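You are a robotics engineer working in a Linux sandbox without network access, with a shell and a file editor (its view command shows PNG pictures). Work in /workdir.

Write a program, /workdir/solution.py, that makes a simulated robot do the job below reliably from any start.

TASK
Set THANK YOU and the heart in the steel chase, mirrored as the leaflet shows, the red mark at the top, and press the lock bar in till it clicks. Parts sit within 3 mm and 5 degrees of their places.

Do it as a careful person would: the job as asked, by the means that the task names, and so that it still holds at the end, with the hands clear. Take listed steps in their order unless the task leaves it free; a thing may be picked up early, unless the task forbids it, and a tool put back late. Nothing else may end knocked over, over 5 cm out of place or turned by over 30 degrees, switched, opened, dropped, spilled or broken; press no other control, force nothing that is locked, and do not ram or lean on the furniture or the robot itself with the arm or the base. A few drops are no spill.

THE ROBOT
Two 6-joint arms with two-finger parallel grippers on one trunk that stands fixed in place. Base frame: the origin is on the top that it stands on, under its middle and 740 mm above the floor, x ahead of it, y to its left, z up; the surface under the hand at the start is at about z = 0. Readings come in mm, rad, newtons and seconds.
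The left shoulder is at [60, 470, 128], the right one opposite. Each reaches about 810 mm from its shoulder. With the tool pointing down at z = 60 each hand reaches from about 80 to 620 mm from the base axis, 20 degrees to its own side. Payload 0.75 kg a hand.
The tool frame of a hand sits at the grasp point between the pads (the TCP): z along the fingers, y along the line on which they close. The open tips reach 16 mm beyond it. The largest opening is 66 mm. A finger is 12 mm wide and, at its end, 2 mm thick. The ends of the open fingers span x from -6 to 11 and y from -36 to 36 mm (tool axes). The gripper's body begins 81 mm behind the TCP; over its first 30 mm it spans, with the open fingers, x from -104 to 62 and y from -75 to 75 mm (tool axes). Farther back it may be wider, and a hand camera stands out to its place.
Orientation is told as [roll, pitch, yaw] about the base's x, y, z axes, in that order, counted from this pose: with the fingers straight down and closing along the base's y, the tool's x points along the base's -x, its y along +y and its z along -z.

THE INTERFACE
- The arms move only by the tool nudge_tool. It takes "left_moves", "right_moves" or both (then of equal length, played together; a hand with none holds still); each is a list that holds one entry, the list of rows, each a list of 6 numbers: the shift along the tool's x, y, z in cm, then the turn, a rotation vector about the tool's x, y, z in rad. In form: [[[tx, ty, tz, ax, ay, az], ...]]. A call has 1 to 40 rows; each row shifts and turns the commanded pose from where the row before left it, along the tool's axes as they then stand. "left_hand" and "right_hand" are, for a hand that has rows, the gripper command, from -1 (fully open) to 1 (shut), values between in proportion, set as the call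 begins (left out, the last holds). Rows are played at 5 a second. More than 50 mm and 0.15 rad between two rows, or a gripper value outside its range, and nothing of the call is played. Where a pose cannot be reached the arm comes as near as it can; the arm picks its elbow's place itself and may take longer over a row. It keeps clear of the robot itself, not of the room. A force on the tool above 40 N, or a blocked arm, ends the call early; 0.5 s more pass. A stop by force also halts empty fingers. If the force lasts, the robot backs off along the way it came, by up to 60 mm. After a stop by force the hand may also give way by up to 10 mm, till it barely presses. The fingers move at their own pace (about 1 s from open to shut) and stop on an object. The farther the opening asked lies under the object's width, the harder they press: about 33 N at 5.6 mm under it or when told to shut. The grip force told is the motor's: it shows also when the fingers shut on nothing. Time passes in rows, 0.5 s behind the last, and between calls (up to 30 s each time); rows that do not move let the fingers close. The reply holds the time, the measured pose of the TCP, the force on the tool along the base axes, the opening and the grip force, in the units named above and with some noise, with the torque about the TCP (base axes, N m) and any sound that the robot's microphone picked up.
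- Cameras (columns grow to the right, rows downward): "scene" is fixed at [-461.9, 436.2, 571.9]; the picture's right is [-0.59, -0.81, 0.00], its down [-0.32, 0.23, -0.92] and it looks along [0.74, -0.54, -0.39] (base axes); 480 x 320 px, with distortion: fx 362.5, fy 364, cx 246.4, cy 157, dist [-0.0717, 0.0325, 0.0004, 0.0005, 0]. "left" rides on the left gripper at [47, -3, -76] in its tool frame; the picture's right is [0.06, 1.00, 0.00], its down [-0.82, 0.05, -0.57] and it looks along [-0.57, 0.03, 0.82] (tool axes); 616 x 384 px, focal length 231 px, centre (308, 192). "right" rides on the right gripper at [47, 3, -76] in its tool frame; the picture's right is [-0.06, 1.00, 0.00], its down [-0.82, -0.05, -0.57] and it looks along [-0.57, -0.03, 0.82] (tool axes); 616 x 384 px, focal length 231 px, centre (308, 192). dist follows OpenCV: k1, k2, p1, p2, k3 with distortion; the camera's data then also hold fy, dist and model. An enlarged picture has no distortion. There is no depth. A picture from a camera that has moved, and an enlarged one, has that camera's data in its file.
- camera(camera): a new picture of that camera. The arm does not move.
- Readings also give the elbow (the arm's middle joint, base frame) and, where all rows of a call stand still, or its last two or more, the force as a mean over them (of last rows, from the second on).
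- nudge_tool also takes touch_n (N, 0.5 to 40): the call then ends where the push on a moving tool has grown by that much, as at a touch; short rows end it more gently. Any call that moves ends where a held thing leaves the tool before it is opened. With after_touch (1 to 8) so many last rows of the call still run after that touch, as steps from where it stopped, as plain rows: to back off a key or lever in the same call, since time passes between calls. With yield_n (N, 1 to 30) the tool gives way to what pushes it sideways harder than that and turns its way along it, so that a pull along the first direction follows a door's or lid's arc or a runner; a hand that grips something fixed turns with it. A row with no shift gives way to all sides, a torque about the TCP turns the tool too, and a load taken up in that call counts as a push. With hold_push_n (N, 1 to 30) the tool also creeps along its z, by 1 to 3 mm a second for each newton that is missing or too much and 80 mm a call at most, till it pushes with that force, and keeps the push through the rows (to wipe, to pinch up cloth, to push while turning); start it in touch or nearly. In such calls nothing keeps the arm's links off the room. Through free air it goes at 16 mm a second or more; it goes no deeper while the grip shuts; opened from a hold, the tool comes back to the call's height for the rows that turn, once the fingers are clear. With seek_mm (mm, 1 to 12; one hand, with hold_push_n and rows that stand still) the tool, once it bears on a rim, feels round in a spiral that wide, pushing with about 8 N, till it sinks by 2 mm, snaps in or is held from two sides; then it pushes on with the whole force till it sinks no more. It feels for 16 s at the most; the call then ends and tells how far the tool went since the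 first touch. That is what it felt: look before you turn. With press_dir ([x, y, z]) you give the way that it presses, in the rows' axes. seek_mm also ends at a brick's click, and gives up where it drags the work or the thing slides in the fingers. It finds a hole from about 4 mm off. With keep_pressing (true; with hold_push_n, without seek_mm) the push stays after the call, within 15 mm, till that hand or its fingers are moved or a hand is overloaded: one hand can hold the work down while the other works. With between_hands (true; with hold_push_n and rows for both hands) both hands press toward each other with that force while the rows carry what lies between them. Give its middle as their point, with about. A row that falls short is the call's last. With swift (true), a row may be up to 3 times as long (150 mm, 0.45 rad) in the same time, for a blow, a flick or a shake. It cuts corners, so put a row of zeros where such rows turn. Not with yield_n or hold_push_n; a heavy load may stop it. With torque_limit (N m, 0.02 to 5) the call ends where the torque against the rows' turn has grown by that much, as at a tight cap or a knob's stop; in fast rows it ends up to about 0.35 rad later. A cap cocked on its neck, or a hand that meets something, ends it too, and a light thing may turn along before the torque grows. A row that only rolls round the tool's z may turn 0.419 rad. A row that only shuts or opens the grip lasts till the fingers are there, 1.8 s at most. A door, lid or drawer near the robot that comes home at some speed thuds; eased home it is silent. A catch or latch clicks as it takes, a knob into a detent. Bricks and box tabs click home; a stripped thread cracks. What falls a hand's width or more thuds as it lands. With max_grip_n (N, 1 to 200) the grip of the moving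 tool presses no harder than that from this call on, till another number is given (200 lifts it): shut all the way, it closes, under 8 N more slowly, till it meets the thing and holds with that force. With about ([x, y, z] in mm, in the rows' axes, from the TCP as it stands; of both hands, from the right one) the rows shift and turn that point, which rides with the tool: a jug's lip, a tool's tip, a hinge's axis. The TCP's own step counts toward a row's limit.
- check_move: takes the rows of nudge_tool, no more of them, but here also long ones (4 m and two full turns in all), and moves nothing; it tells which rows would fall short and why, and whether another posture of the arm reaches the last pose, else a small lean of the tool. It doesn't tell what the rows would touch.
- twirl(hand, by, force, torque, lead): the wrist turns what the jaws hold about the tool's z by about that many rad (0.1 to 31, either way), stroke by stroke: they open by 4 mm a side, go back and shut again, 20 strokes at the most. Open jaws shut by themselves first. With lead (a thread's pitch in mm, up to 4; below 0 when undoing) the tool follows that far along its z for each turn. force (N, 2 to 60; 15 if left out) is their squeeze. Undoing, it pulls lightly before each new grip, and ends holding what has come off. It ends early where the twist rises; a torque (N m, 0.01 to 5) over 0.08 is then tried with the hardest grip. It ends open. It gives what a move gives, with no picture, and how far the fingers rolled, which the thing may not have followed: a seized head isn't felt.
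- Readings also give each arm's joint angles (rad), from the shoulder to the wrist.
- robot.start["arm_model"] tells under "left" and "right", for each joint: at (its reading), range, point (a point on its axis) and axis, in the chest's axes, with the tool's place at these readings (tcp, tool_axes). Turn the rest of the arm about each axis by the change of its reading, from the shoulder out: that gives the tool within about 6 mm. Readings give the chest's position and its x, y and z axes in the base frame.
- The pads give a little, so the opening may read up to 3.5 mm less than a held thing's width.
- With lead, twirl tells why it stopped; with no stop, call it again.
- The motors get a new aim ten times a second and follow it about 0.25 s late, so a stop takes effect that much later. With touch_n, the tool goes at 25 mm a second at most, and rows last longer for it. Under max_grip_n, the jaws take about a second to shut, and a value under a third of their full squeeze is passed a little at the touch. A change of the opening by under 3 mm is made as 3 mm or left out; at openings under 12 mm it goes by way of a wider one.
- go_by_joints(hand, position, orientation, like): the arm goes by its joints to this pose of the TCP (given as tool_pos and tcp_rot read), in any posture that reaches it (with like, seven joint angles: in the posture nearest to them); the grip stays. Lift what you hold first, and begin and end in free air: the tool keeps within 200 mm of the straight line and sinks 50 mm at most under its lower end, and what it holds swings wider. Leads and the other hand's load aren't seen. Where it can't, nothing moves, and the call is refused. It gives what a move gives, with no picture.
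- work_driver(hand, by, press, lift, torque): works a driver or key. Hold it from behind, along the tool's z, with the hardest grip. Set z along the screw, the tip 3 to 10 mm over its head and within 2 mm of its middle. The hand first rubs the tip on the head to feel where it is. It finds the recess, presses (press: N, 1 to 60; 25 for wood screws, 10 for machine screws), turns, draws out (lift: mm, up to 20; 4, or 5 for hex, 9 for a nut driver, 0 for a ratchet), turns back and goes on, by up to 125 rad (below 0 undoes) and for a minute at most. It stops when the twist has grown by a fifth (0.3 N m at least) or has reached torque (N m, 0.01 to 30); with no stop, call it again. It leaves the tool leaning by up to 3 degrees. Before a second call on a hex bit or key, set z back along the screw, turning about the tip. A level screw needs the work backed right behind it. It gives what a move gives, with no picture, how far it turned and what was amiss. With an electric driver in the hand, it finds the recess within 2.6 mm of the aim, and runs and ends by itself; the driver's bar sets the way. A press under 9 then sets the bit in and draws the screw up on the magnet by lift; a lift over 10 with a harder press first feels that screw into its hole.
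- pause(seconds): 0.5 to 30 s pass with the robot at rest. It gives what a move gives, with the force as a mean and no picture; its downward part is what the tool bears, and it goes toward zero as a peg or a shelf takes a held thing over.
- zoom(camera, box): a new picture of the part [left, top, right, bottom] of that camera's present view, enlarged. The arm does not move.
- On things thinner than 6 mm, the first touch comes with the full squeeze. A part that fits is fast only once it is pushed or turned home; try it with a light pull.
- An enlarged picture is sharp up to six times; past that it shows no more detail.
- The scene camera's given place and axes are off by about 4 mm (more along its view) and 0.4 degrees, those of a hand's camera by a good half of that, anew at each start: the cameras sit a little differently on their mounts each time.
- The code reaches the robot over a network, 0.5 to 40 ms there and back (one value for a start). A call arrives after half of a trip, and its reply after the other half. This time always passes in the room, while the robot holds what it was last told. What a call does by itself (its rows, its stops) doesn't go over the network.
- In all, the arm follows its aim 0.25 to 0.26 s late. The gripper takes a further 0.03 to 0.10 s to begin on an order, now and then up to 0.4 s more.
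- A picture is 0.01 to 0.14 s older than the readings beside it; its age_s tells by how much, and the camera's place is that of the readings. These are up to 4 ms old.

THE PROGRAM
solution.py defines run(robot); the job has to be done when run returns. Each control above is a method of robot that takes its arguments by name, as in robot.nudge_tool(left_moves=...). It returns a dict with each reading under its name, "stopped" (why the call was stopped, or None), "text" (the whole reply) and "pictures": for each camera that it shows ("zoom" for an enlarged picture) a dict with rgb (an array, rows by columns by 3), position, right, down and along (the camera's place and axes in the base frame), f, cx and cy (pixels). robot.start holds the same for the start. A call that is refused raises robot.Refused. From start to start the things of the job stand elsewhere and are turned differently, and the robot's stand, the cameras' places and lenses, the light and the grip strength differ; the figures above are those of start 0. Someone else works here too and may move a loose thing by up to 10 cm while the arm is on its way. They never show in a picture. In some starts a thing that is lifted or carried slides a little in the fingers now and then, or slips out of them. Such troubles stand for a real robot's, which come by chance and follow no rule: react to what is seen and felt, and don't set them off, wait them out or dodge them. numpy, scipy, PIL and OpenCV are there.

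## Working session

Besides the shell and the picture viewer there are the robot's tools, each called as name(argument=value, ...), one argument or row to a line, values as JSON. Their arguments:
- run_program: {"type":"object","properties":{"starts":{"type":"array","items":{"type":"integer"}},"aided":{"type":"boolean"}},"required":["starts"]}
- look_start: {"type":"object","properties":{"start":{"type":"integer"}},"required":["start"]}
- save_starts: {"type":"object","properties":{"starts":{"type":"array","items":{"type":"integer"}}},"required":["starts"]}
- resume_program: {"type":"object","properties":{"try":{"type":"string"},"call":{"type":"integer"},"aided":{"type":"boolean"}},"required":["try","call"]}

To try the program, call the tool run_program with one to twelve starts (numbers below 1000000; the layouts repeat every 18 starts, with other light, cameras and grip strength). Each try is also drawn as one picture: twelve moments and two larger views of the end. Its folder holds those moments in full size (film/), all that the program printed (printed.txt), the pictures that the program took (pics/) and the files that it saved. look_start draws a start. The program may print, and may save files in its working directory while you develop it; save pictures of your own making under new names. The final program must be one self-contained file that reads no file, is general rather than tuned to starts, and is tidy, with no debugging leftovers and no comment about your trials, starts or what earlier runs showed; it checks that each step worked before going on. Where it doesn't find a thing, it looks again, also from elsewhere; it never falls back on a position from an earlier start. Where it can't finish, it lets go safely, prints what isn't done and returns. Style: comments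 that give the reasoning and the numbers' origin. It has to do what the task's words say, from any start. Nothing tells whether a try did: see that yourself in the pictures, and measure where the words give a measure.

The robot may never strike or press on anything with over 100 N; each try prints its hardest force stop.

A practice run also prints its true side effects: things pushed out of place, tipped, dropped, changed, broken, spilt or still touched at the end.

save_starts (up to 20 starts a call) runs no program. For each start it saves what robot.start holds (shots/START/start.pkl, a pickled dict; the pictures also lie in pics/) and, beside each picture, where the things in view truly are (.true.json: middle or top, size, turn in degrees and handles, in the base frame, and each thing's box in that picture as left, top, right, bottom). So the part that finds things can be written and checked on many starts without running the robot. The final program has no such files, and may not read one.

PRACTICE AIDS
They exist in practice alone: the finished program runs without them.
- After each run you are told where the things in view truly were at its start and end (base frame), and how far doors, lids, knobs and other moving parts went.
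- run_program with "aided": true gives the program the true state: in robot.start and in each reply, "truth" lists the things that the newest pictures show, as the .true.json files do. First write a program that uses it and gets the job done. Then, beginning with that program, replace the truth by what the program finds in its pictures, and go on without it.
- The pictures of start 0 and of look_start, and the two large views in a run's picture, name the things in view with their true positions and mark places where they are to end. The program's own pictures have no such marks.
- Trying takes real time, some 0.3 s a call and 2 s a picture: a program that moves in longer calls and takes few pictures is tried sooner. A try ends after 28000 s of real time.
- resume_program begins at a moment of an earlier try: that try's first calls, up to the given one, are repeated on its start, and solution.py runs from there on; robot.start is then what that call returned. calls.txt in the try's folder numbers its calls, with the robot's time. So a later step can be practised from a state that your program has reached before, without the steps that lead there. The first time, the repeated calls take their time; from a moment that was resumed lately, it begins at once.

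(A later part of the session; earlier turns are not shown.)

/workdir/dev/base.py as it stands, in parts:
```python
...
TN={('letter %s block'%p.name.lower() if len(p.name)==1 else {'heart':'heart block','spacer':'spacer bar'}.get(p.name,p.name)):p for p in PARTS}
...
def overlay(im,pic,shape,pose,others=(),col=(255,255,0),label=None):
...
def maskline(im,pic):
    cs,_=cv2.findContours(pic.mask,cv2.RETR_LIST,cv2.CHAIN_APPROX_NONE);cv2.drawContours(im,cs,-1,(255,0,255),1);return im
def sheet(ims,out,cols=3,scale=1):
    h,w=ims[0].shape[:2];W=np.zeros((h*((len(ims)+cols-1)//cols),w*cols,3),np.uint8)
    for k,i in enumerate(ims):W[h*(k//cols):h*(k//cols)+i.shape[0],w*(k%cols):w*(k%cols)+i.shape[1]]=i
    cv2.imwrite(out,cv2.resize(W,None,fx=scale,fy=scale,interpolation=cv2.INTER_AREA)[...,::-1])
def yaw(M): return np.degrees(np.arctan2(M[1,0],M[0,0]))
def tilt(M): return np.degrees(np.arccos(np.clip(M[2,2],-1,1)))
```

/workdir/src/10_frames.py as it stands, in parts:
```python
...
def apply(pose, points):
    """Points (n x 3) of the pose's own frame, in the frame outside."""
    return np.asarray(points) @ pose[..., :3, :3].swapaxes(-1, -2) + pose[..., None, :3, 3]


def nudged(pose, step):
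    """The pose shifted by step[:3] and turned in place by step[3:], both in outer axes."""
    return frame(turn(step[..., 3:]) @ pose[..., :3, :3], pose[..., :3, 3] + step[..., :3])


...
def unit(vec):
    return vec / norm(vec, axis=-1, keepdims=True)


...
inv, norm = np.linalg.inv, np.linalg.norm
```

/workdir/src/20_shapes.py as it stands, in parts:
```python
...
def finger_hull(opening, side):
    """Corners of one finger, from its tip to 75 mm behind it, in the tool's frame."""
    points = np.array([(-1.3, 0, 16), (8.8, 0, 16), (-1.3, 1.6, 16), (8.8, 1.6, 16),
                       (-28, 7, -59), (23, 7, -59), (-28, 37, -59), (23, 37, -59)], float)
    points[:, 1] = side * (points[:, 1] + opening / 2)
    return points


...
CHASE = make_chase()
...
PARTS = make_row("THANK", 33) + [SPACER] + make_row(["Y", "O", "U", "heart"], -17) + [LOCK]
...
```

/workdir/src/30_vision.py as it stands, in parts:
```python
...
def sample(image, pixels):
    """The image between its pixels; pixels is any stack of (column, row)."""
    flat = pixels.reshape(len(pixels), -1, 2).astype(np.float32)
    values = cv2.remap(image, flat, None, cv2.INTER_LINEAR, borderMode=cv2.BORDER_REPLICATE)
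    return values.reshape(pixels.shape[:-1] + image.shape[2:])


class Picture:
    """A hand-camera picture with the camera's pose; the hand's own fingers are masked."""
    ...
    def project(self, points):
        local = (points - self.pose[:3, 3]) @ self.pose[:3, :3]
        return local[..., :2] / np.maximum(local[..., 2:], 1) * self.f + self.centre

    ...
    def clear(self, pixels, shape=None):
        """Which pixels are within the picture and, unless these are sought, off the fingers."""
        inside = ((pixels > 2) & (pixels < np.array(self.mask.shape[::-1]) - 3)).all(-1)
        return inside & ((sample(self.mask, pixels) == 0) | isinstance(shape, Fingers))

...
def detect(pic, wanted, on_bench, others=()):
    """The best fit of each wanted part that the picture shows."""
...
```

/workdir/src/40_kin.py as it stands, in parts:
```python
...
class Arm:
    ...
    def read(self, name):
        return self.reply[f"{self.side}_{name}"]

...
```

View /workdir/start0/pics/000_scene.png

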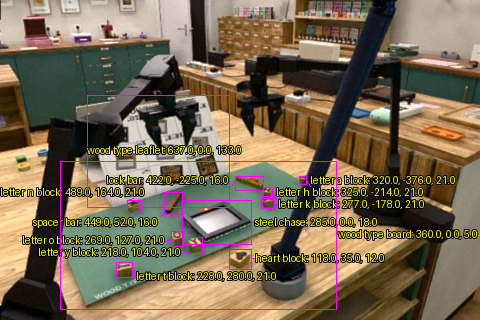

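```bash
cd /workdir; cat >> dev/base.py <<'EOF'
def load(run):
    return pickle.load(open('/workdir/runs/%s/log.pkl'%run,'rb'))
def mkpic(e,pose=None):
    pose=e['pose'] if pose is None else pose
    mount=nudged(e['mount'],e['errors'][8:])
    tool=pose@inv(mount)
    p=Picture(e['data'],e['q'],pose,[apply(tool,finger_hull(e['opening'],s)) for s in (1,-1)]);p.rgb=e['data']['rgb'];p.n=e['n'];p.tool=tool
    return p
EOF
cat > dev/t_survey.py <<'EOF'
exec(open('/workdir/dev/base.py').read())
for run in sys.argv[1:]:
    L=[e for e in load(run) if e['kind']=='pic'];truth=L[-1]['truth']
    ch=[e for e in load(run) if e['kind']=='fit' and e['name']=='chase'][-1]['pose']
    ims=[];print('==',run)
    for e in L[-15:]:
        p=mkpic(e);t0=time.time();f=detect(p,PARTS,on_bench,[(CHASE,ch)]);dt=time.time()-t0
        im=maskline(p.rgb.copy(),p);s=''
        for part,fit in f.items():
            if fit.score<0.5: continue
            t=[v for k,v in truth.items() if TN.get(k) is part]
            c=apply(fit.pose,[part.middle])[0]
            d=norm(c-t[0]['centre']) if t else 999
            ok=d<25
            s+=' %s%s %.2f/%d'%('' if ok else '!',part.name,fit.score,fit.seen)
            if ok: s+='(t%d/%d dy%d)'%(tilt(fit.pose),t[0]['tilt'],(yaw(fit.pose)-t[0]['yaw']+180)%360-180)
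            overlay(im,p,part,fit.pose,col=(255,255,0) if ok else (255,0,0),label='%s %.2f'%(part.name,fit.score))
        print(e['n'],'%.1fs'%dt,s);ims.append(im)
    sheet(ims,'/workdir/pics/sv_%s.png'%run,3,0.9)
EOF
python3 dev/t_survey.py 008_start2 008_start3 008_start9 008_start12 008_start15
```

```text
== 008_start2
33 0.1s 
35 0.5s  A 0.99/306(t0/0 dy0) !T 0.70/258 !Y 0.52/217
37 0.2s 
39 0.4s 
41 0.7s  !spacer 0.74/390 lock bar 0.89/467(t93/94 dy-1) !T 0.90/216 !Y 0.60/177
43 0.6s  lock bar 0.69/265(t94/94 dy-1) H 0.93/319(t0/0 dy0) !N 0.50/375 !Y 0.50/279
45 0.3s  heart 0.94/334(t0/0 dy0) U 0.77/249(t40/0 dy-11) !O 0.51/247
47 0.5s  lock bar 0.83/390(t96/94 dy0) U 0.57/231(t76/0 dy32)
49 0.3s  H 0.63/282(t55/0 dy11)
53 0.6s  Y 0.99/310(t0/0 dy0) U 0.96/361(t0/0 dy0) !A 0.54/345 !heart 0.56/135 !H 0.54/256
55 0.6s  O 0.97/373(t0/0 dy0) N 0.87/375(t10/0 dy-1) Y 0.58/205(t48/0 dy10) !H 0.76/363 !U 0.65/361
57 0.2s 
59 0.0s 
61 0.7s  O 0.96/373(t10/0 dy179) Y 0.98/324(t0/0 dy0) T 0.75/259(t0/0 dy-1) N 0.95/375(t0/0 dy0) !H 0.63/363 !U 0.53/309
63 0.6s  spacer 0.88/250(t0/0 dy0) T 0.67/259(t0/0 dy0) N 0.52/207(t55/0 dy-3) !Y 0.60/229 !H 0.65/231
== 008_start3
33 0.3s  A 0.85/352(t0/0 dy0)
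35 0.5s  A 0.90/352(t0/0 dy0) !Y 0.56/324
37 0.0s 
39 0.5s  heart 0.85/397(t0/0 dy-1)
41 0.2s 
43 0.5s  !spacer 0.75/390 lock bar 0.91/502(t94/94 dy0)
45 0.4s  U 0.70/361(t17/0 dy0) !T 0.51/247 !O 0.62/373 !H 0.50/319
47 0.5s  O 0.95/373(t0/0 dy-1) !U 0.54/361 K 0.58/138(t73/0 dy18)
49 0.7s  N 0.98/375(t0/0 dy-1) H 0.97/363(t0/0 dy-1) !U 0.54/361
52 0.8s  K 0.95/307(t0/0 dy0) T 0.93/259(t89/90 dy-24) !A 0.75/306 !Y 0.85/279 !U 0.52/145 !N 0.51/375 !H 0.53/363
54 0.2s  Y 1.00/279(t0/0 dy-1) T 0.52/138(t90/90 dy-51)
56 0.3s  spacer 1.00/390(t3/0 dy-1)
58 0.1s 
60 0.1s 
62 0.2s  !T 0.73/103
== 008_start9
35 0.8s  U 1.00/246(t0/0 dy-1) K 0.94/349(t0/0 dy-1) !O 0.53/328 !Y 0.53/105 !H 0.55/363 !N 0.53/375
37 0.6s  K 1.00/297(t0/0 dy-1) U 0.97/313(t0/0 dy-1) !O 0.57/273 !heart 0.51/238
39 0.2s  lock bar 0.70/355(t93/94 dy0)
41 0.6s  heart 0.82/334(t20/19 dy-1) A 0.52/225(t61/0 dy16) !H 0.52/171
43 0.6s  heart 0.83/370(t18/19 dy-1) !T 0.53/141
45 0.9s  !spacer 0.68/390 lock bar 0.89/502(t94/94 dy-1) N 0.90/375(t0/0 dy178) !H 0.62/363 !K 0.56/193
47 0.5s 
49 0.1s  O 0.97/373(t0/0 dy178) !U 0.57/361
51 0.5s  spacer 0.98/420(t0/0 dy179) H 1.00/319(t0/0 dy0) !N 0.55/375 !U 0.54/309
54 0.6s  O 0.97/367(t0/0 dy-1) !U 0.55/285 T 0.70/300(t94/90 dy-92) !K 0.71/349
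56 0.5s  Y 0.92/324(t0/0 dy0) !U 0.59/213 !heart 0.76/130
58 0.2s  !T 0.64/150
60 0.3s  !T 0.53/198 !K 0.59/201 !heart 0.54/79
62 0.4s  Y 0.89/324(t0/0 dy-1) !A 0.58/300
64 0.1s 
== 008_start12
33 0.1s 
35 0.4s  U 1.00/319(t0/0 dy0) !O 0.61/373 !H 0.62/363
37 0.3s  U 0.95/361(t0/0 dy0) !O 0.66/373 !H 0.58/319
39 0.5s  K 0.95/349(t0/0 dy0)
41 0.3s  lock bar 0.88/365(t94/94 dy0) K 0.97/349(t0/0 dy0)
43 0.6s  !spacer 0.57/390 lock bar 0.99/412(t93/94 dy0) N 0.58/340(t28/0 dy-12) !H 0.58/268
45 0.4s  heart 0.71/397(t9/15 dy0)
47 0.5s  heart 0.88/391(t14/15 dy0) A 0.93/352(t23/24 dy0)
49 0.6s  spacer 0.98/420(t0/0 dy0) N 0.94/322(t0/0 dy0) H 0.94/363(t0/0 dy0) !U 0.56/361
52 0.5s  Y 0.96/279(t0/0 dy0) A 0.66/213(t62/24 dy-30) !heart 0.59/138
54 0.5s  T 1.00/259(t0/0 dy0) !U 0.55/217 !K 0.83/178
56 0.3s  H 0.94/319(t0/0 dy-179) !N 0.56/375 !K 0.53/349
58 0.4s  O 0.96/303(t22/22 dy0) !U 0.55/318
60 0.3s  O 0.90/373(t22/22 dy0)
62 0.0s 
== 008_start15
35 0.4s  !spacer 0.53/390
37 0.2s  A 0.98/306(t0/0 dy0) !Y 0.55/324 !K 0.62/220
39 0.2s 
41 0.7s  heart 0.90/334(t0/0 dy0) T 0.94/271(t0/0 dy0) K 0.96/349(t0/0 dy0) !Y 0.57/186
43 0.9s  !spacer 0.72/317 lock bar 0.92/392(t93/94 dy0) heart 0.92/397(t0/0 dy0) U 0.94/361(t0/0 dy0) !O 0.50/328 !H 0.51/319 !K 0.65/283
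45 0.6s  lock bar 0.91/547(t93/94 dy0) H 0.98/363(t0/0 dy0) !T 0.74/40 !U 0.52/361
47 0.4s  T 0.65/300(t0/0 dy0) !Y 0.56/229
49 0.3s  O 0.99/373(t0/0 dy179) !U 0.59/361 !T 0.65/129
51 0.5s  spacer 1.00/377(t0/0 dy0) H 0.95/363(t0/0 dy0) N 0.98/375(t0/0 dy179)
55 0.3s 
57 0.3s  O 0.91/321(t4/0 dy0) Y 0.86/324(t0/0 dy0) !U 0.54/361
59 0.6s  N 0.98/306(t0/0 dy179) !H 0.68/294
61 0.3s 
63 0.2s  Y 1.00/279(t0/0 dy0) !A 0.50/306 !T 0.57/258
65 0.1s  !T 0.59/258
```

View /workdir/pics/sv_008_start2.png

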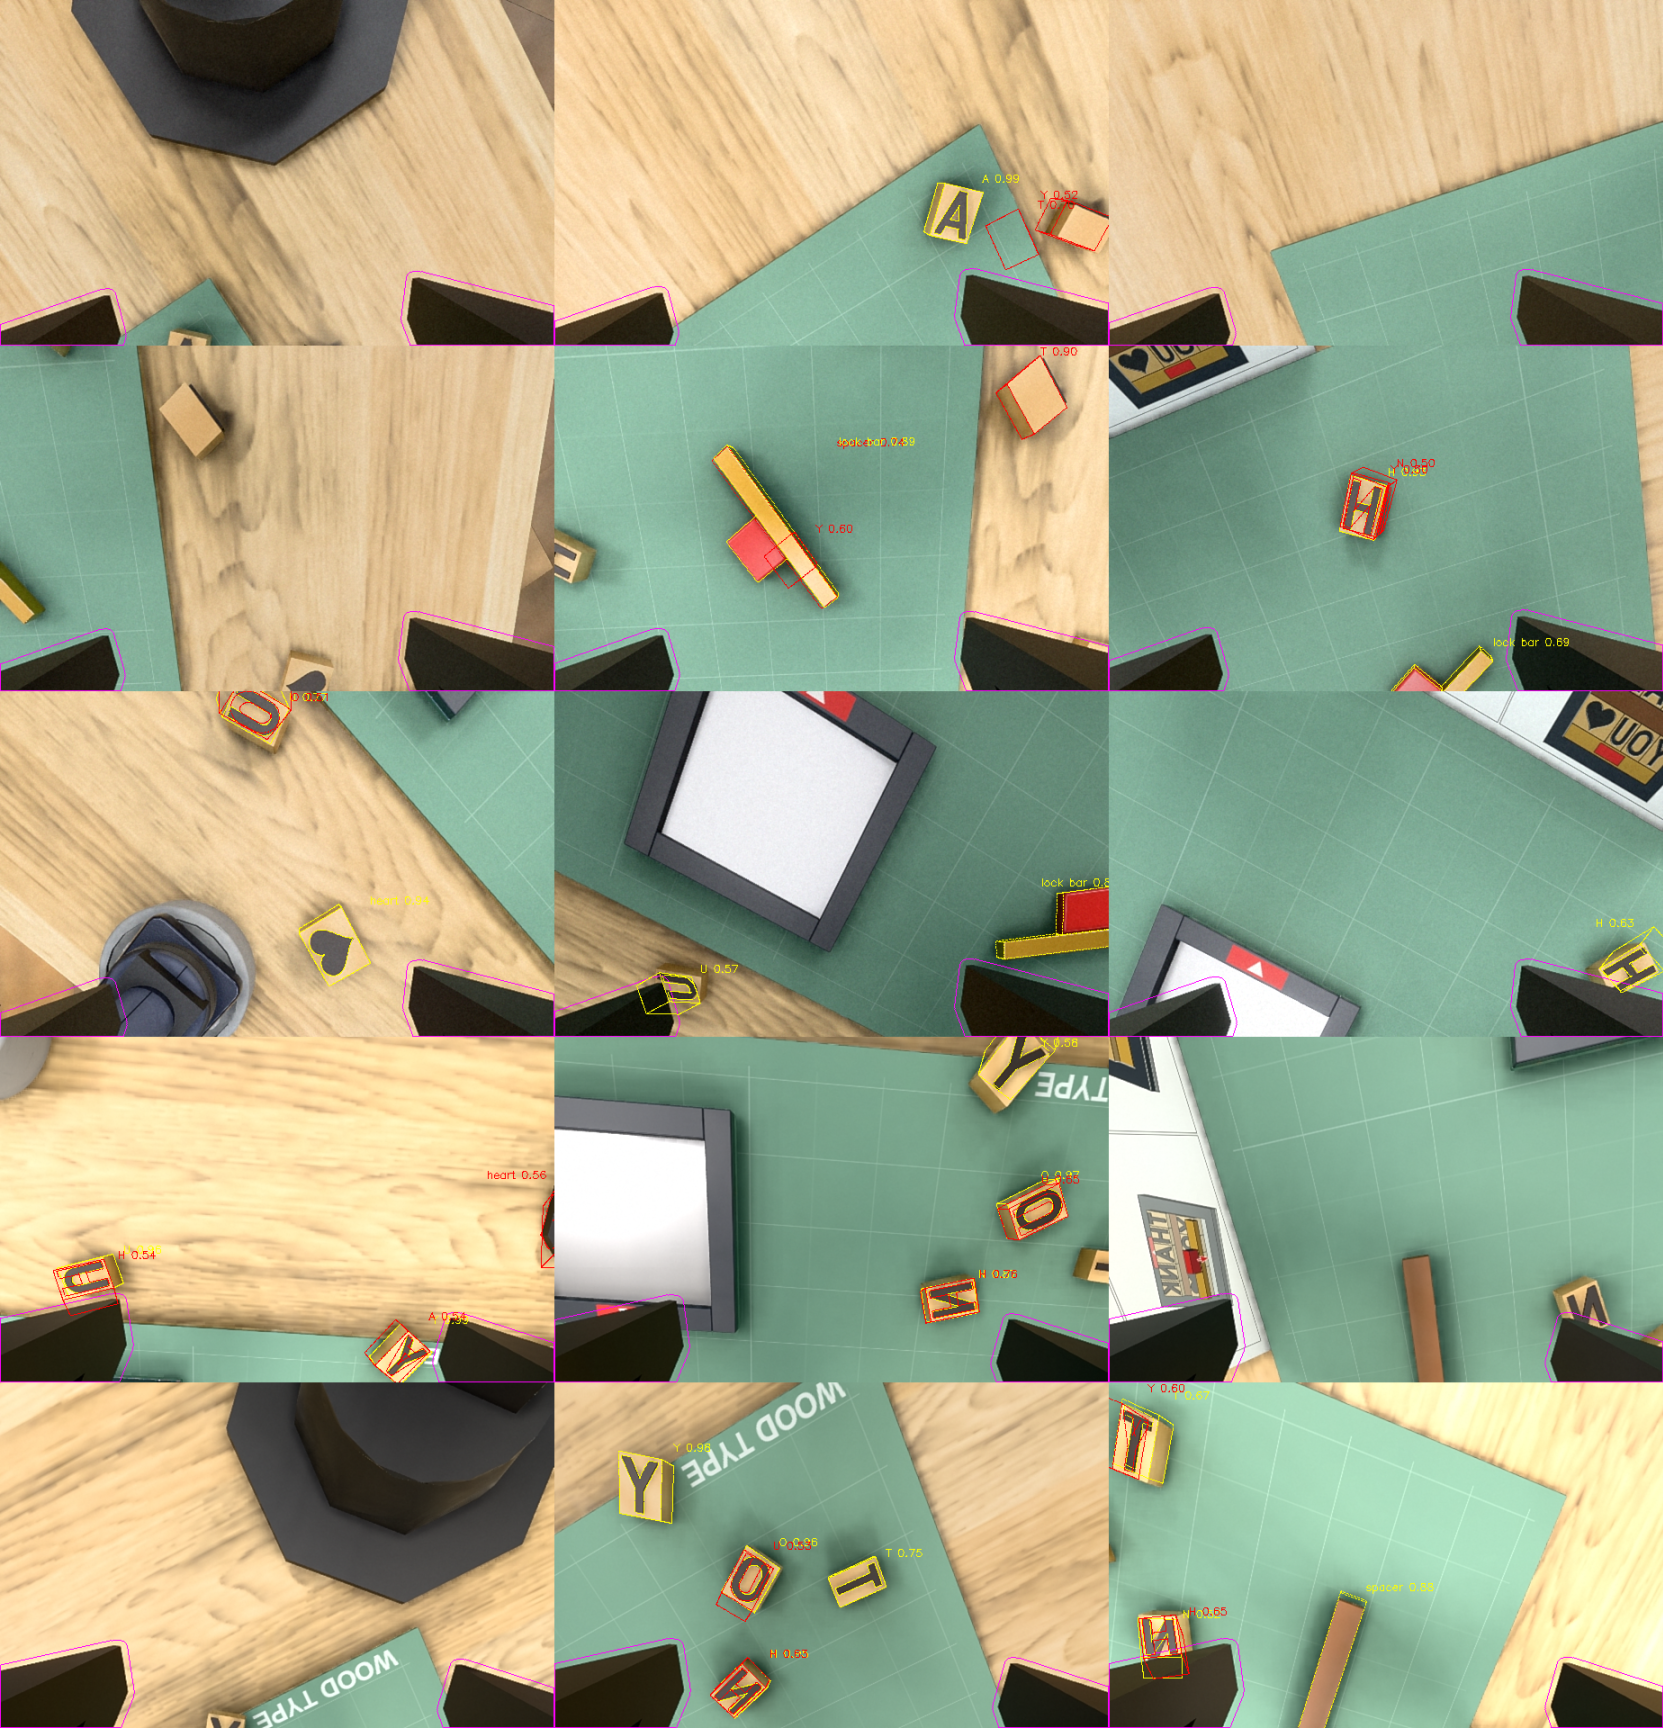

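```bash
cd /workdir; cat > dev/t_like.py <<'EOF'
exec(open('/workdir/dev/base.py').read())
def likeness(pic, part, pose):
    eye=pic.pose[:3,3]
    if part.ink:
        _, _, grid, share = part.ink
        points = apply(pose, np.insert(grid,2,22.6,axis=1))
        pixels = pic.project(points)
        shown = pic.clear(pixels)
        facing = unit(eye - pose[:3,3]) @ pose[:3,2]
        if facing < 0.2 or shown.mean() < 0.5: return 0
        seen = sample(pic.light, pixels)[shown]
        return -unit(seen - seen.mean()) @ unit(share[shown] - share[shown].mean())
    pts=apply(pose,np.mgrid[-50:50:21j,0:1,6:7].reshape(3,-1).T);px=pic.project(pts);px=px[pic.clear(px)]
    lab=np.median(sample(pic.lab,px),0)
    return np.degrees(np.arctan2(lab[2],lab[1])),lab
R=[]
for run in sys.argv[1:]:
    L=[e for e in load(run) if e['kind']=='pic'];truth=L[-1]['truth']
    ch=[e for e in load(run) if e['kind']=='fit' and e['name']=='chase'][-1]['pose']
    for e in L[-15:]:
        p=mkpic(e);f=detect(p,PARTS,on_bench,[(CHASE,ch)])
        for part,fit in f.items():
            if fit.score<0.5: continue
            t=[v for k,v in truth.items() if TN.get(k) is part]
            c=apply(fit.pose,[part.middle])[0]
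            d=norm(c-t[0]['centre']) if t else 999
            ok=d<25
            l=likeness(p,part,fit.pose)
            if part.ink: R.append((ok,round(float(l),2),round(float(fit.score),2),part.name,int(tilt(fit.pose)-t[0]['tilt']) if ok else 0,run[9:],e['n']))
            else: print(run,e['n'],part.name,ok,'%.2f'%fit.score,l)
print([r[1:] for r in sorted(R) if r[0]])
print([r[1:] for r in sorted(R) if not r[0]][-25:])
EOF
python3 dev/t_like.py 008_start2 008_start3 008_start9 008_start12 008_start15
```

```text
008_start2 41 spacer False 0.74 (np.float32(80.6594), array([82.46,  8.98, 54.58], dtype=float32))
008_start2 41 lock bar True 0.89 (np.float32(80.7743), array([81.59,  8.97, 55.25], dtype=float32))
008_start2 43 lock bar True 0.69 (np.float32(79.779915), array([79.1 ,  6.92, 38.4 ], dtype=float32))
008_start2 47 lock bar True 0.83 (np.float32(81.82165), array([54.01,  7.68, 53.44], dtype=float32))
008_start2 63 spacer True 0.88 (np.float32(60.539536), array([57.89, 14.96, 26.48], dtype=float32))
008_start3 43 spacer False 0.75 (np.float32(80.27803), array([70.53, 10.78, 62.89], dtype=float32))
008_start3 43 lock bar True 0.91 (np.float32(80.16776), array([70.61, 10.95, 63.19], dtype=float32))
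008_start3 56 spacer True 1.00 (np.float32(61.942448), array([32.88, 14.81, 27.79], dtype=float32))
008_start9 39 lock bar True 0.70 (np.float32(84.529915), array([89.3 ,  3.48, 36.31], dtype=float32))
008_start9 45 spacer False 0.68 (np.float32(81.741066), array([57.97,  8.19, 56.41], dtype=float32))
008_start9 45 lock bar True 0.89 (np.float32(81.68598), array([57.64,  8.19, 56.04], dtype=float32))
008_start9 51 spacer True 0.98 (np.float32(62.163372), array([34.3 , 13.09, 24.79], dtype=float32))
008_start12 41 lock bar True 0.88 (np.float32(76.97477), array([66.46, 13.6 , 58.77], dtype=float32))
008_start12 43 spacer False 0.57 (np.float32(77.17038), array([66.09, 13.25, 58.17], dtype=float32))
008_start12 43 lock bar True 0.99 (np.float32(76.808235), array([66.6 , 13.57, 57.88], dtype=float32))
008_start12 49 spacer True 0.98 (np.float32(56.41582), array([28.6 , 13.78, 20.75], dtype=float32))
008_start15 35 spacer False 0.53 (np.float32(74.82787), array([60.64,  8.58, 31.63], dtype=float32))
008_start15 43 spacer False 0.72 (np.float32(76.9011), array([68.29, 13.81, 59.37], dtype=float32))
008_start15 43 lock bar True 0.92 (np.float32(76.672745), array([67.35, 14.08, 59.43], dtype=float32))
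008_start15 45 lock bar True 0.91 (np.float32(77.80298), array([75.1 , 13.14, 60.8 ], dtype=float32))
008_start15 51 spacer True 1.00 (np.float32(60.121124), array([32.75, 15.17, 26.41], dtype=float32))
[(0.0, 0.7, 'T', 4, '9', 54), (0.48, 0.52, 'T', 0, '3', 54), (0.55, 0.93, 'T', 0, '3', 52), (0.73, 0.67, 'T', 0, '2', 63), (0.77, 0.52, 'N', 55, '2', 63), (0.86, 0.57, 'U', 76, '2', 47), (0.87, 0.58, 'N', 28, '12', 43), (0.87, 0.65, 'T', 0, '15', 47), (0.89, 0.58, 'K', 73, '3', 47), (0.9, 0.52, 'A', 61, '9', 41), (0.91, 0.66, 'A', 38, '12', 52), (0.92, 0.63, 'H', 55, '2', 49), (0.94, 0.94, 'H', 0, '12', 49), (0.95, 0.9, 'O', 0, '12', 60), (0.95, 0.94, 'H', 0, '12', 56), (0.95, 0.95, 'K', 0, '12', 39), (0.96, 0.58, 'Y', 48, '2', 55), (0.96, 0.77, 'U', 40, '2', 45), (0.96, 0.97, 'H', 0, '3', 49), (0.96, 0.98, 'H', 0, '15', 45), (0.96, 0.99, 'A', 0, '2', 35), (0.97, 0.71, 'heart', -5, '12', 45), (0.97, 0.83, 'heart', 0, '9', 43), (0.97, 0.88, 'heart', 0, '12', 47), (0.97, 0.93, 'A', 0, '12', 47), (0.97, 0.94, 'K', 0, '9', 35), (0.97, 0.94, 'T', 0, '15', 41), (0.97, 0.95, 'H', 0, '15', 51), (0.97, 0.95, 'U', 0, '12', 37), (0.97, 0.96, 'K', 0, '15', 41), (0.97, 0.97, 'K', 0, '12', 41), (0.97, 0.98, 'A', 0, '15', 37), (0.97, 0.98, 'N', 0, '15', 51), (0.97, 0.98, 'N', 0, '15', 59), (0.97, 0.99, 'O', 0, '15', 49), (0.97, 1.0, 'H', 0, '9', 51), (0.97, 1.0, 'K', 0, '9', 37), (0.97, 1.0, 'U', 0, '12', 35), (0.98, 0.7, 'U', 17, '3', 45), (0.98, 0.82, 'heart', 1, '9', 41), (0.98, 0.85, 'A', 0, '3', 33), (0.98, 0.85, 'heart', 0, '3', 39), (0.98, 0.87, 'N', 10, '2', 55), (0.98, 0.89, 'Y', 0, '9', 62), (0.98, 0.9, 'A', 0, '3', 35), (0.98, 0.9, 'N', 0, '9', 45), (0.98, 0.9, 'heart', 0, '15', 41), (0.98, 0.91, 'O', 4, '15', 57), (0.98, 0.92, 'heart', 0, '15', 43), (0.98, 0.93, 'H', 0, '2',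 43), (0.98, 0.94, 'N', 0, '12', 49), (0.98, 0.94, 'U', 0, '15', 43), (0.98, 0.95, 'K', 0, '3', 52), (0.98, 0.95, 'N', 0, '2', 61), (0.98, 0.95, 'O', 0, '3', 47), (0.98, 0.96, 'O', 0, '12', 58), (0.98, 0.96, 'O', 10, '2', 61), (0.98, 0.96, 'U', 0, '2', 53), (0.98, 0.97, 'O', 0, '2', 55), (0.98, 0.97, 'O', 0, '9', 49), (0.98, 0.97, 'O', 0, '9', 54), (0.98, 0.97, 'U', 0, '9', 37), (0.98, 0.98, 'N', 0, '3', 49), (0.98, 0.98, 'Y', 0, '2', 61), (0.98, 0.99, 'Y', 0, '2', 53), (0.98, 1.0, 'U', 0, '9', 35), (0.98, 1.0, 'Y', 0, '15', 63), (0.99, 0.75, 'T', 0, '2', 61), (0.99, 0.86, 'Y', 0, '15', 57), (0.99, 0.92, 'Y', 0, '9', 56), (0.99, 0.94, 'heart', 0, '2', 45), (0.99, 0.96, 'Y', 0, '12', 52), (0.99, 1.0, 'T', 0, '12', 54), (0.99, 1.0, 'Y', 0, '3', 54)]
[(0.66, 0.65, 'H', 0, '2', 63), (0.66, 0.74, 'T', 0, '15', 45), (0.69, 0.54, 'A', 0, '2', 53), (0.69, 0.76, 'heart', 0, '9', 56), (0.7, 0.57, 'Y', 0, '15', 41), (0.7, 0.61, 'O', 0, '12', 35), (0.71, 0.53, 'O', 0, '9', 35), (0.71, 0.58, 'H', 0, '12', 43), (0.71, 0.66, 'O', 0, '12', 37), (0.72, 0.51, 'O', 0, '2', 45), (0.72, 0.57, 'U', 0, '9', 49), (0.72, 0.73, 'T', 0, '3', 62), (0.73, 0.5, 'A', 0, '15', 63), (0.74, 0.56, 'N', 0, '12', 56), (0.74, 0.68, 'H', 0, '15', 59), (0.75, 0.62, 'O', 0, '3', 45), (0.76, 0.5, 'N', 0, '2', 43), (0.76, 0.52, 'U', 0, '3', 52), (0.8, 0.62, 'H', 0, '9', 45), (0.8, 0.63, 'H', 0, '2', 61), (0.8, 0.76, 'H', 0, '2', 55), (0.82, 0.59, 'heart', 0, '12', 52), (0.87, 0.58, 'A', 0, '9', 62), (0.88, 0.56, 'heart', 0, '2', 53), (0.88, 0.64, 'T', 0, '9', 58)]
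```

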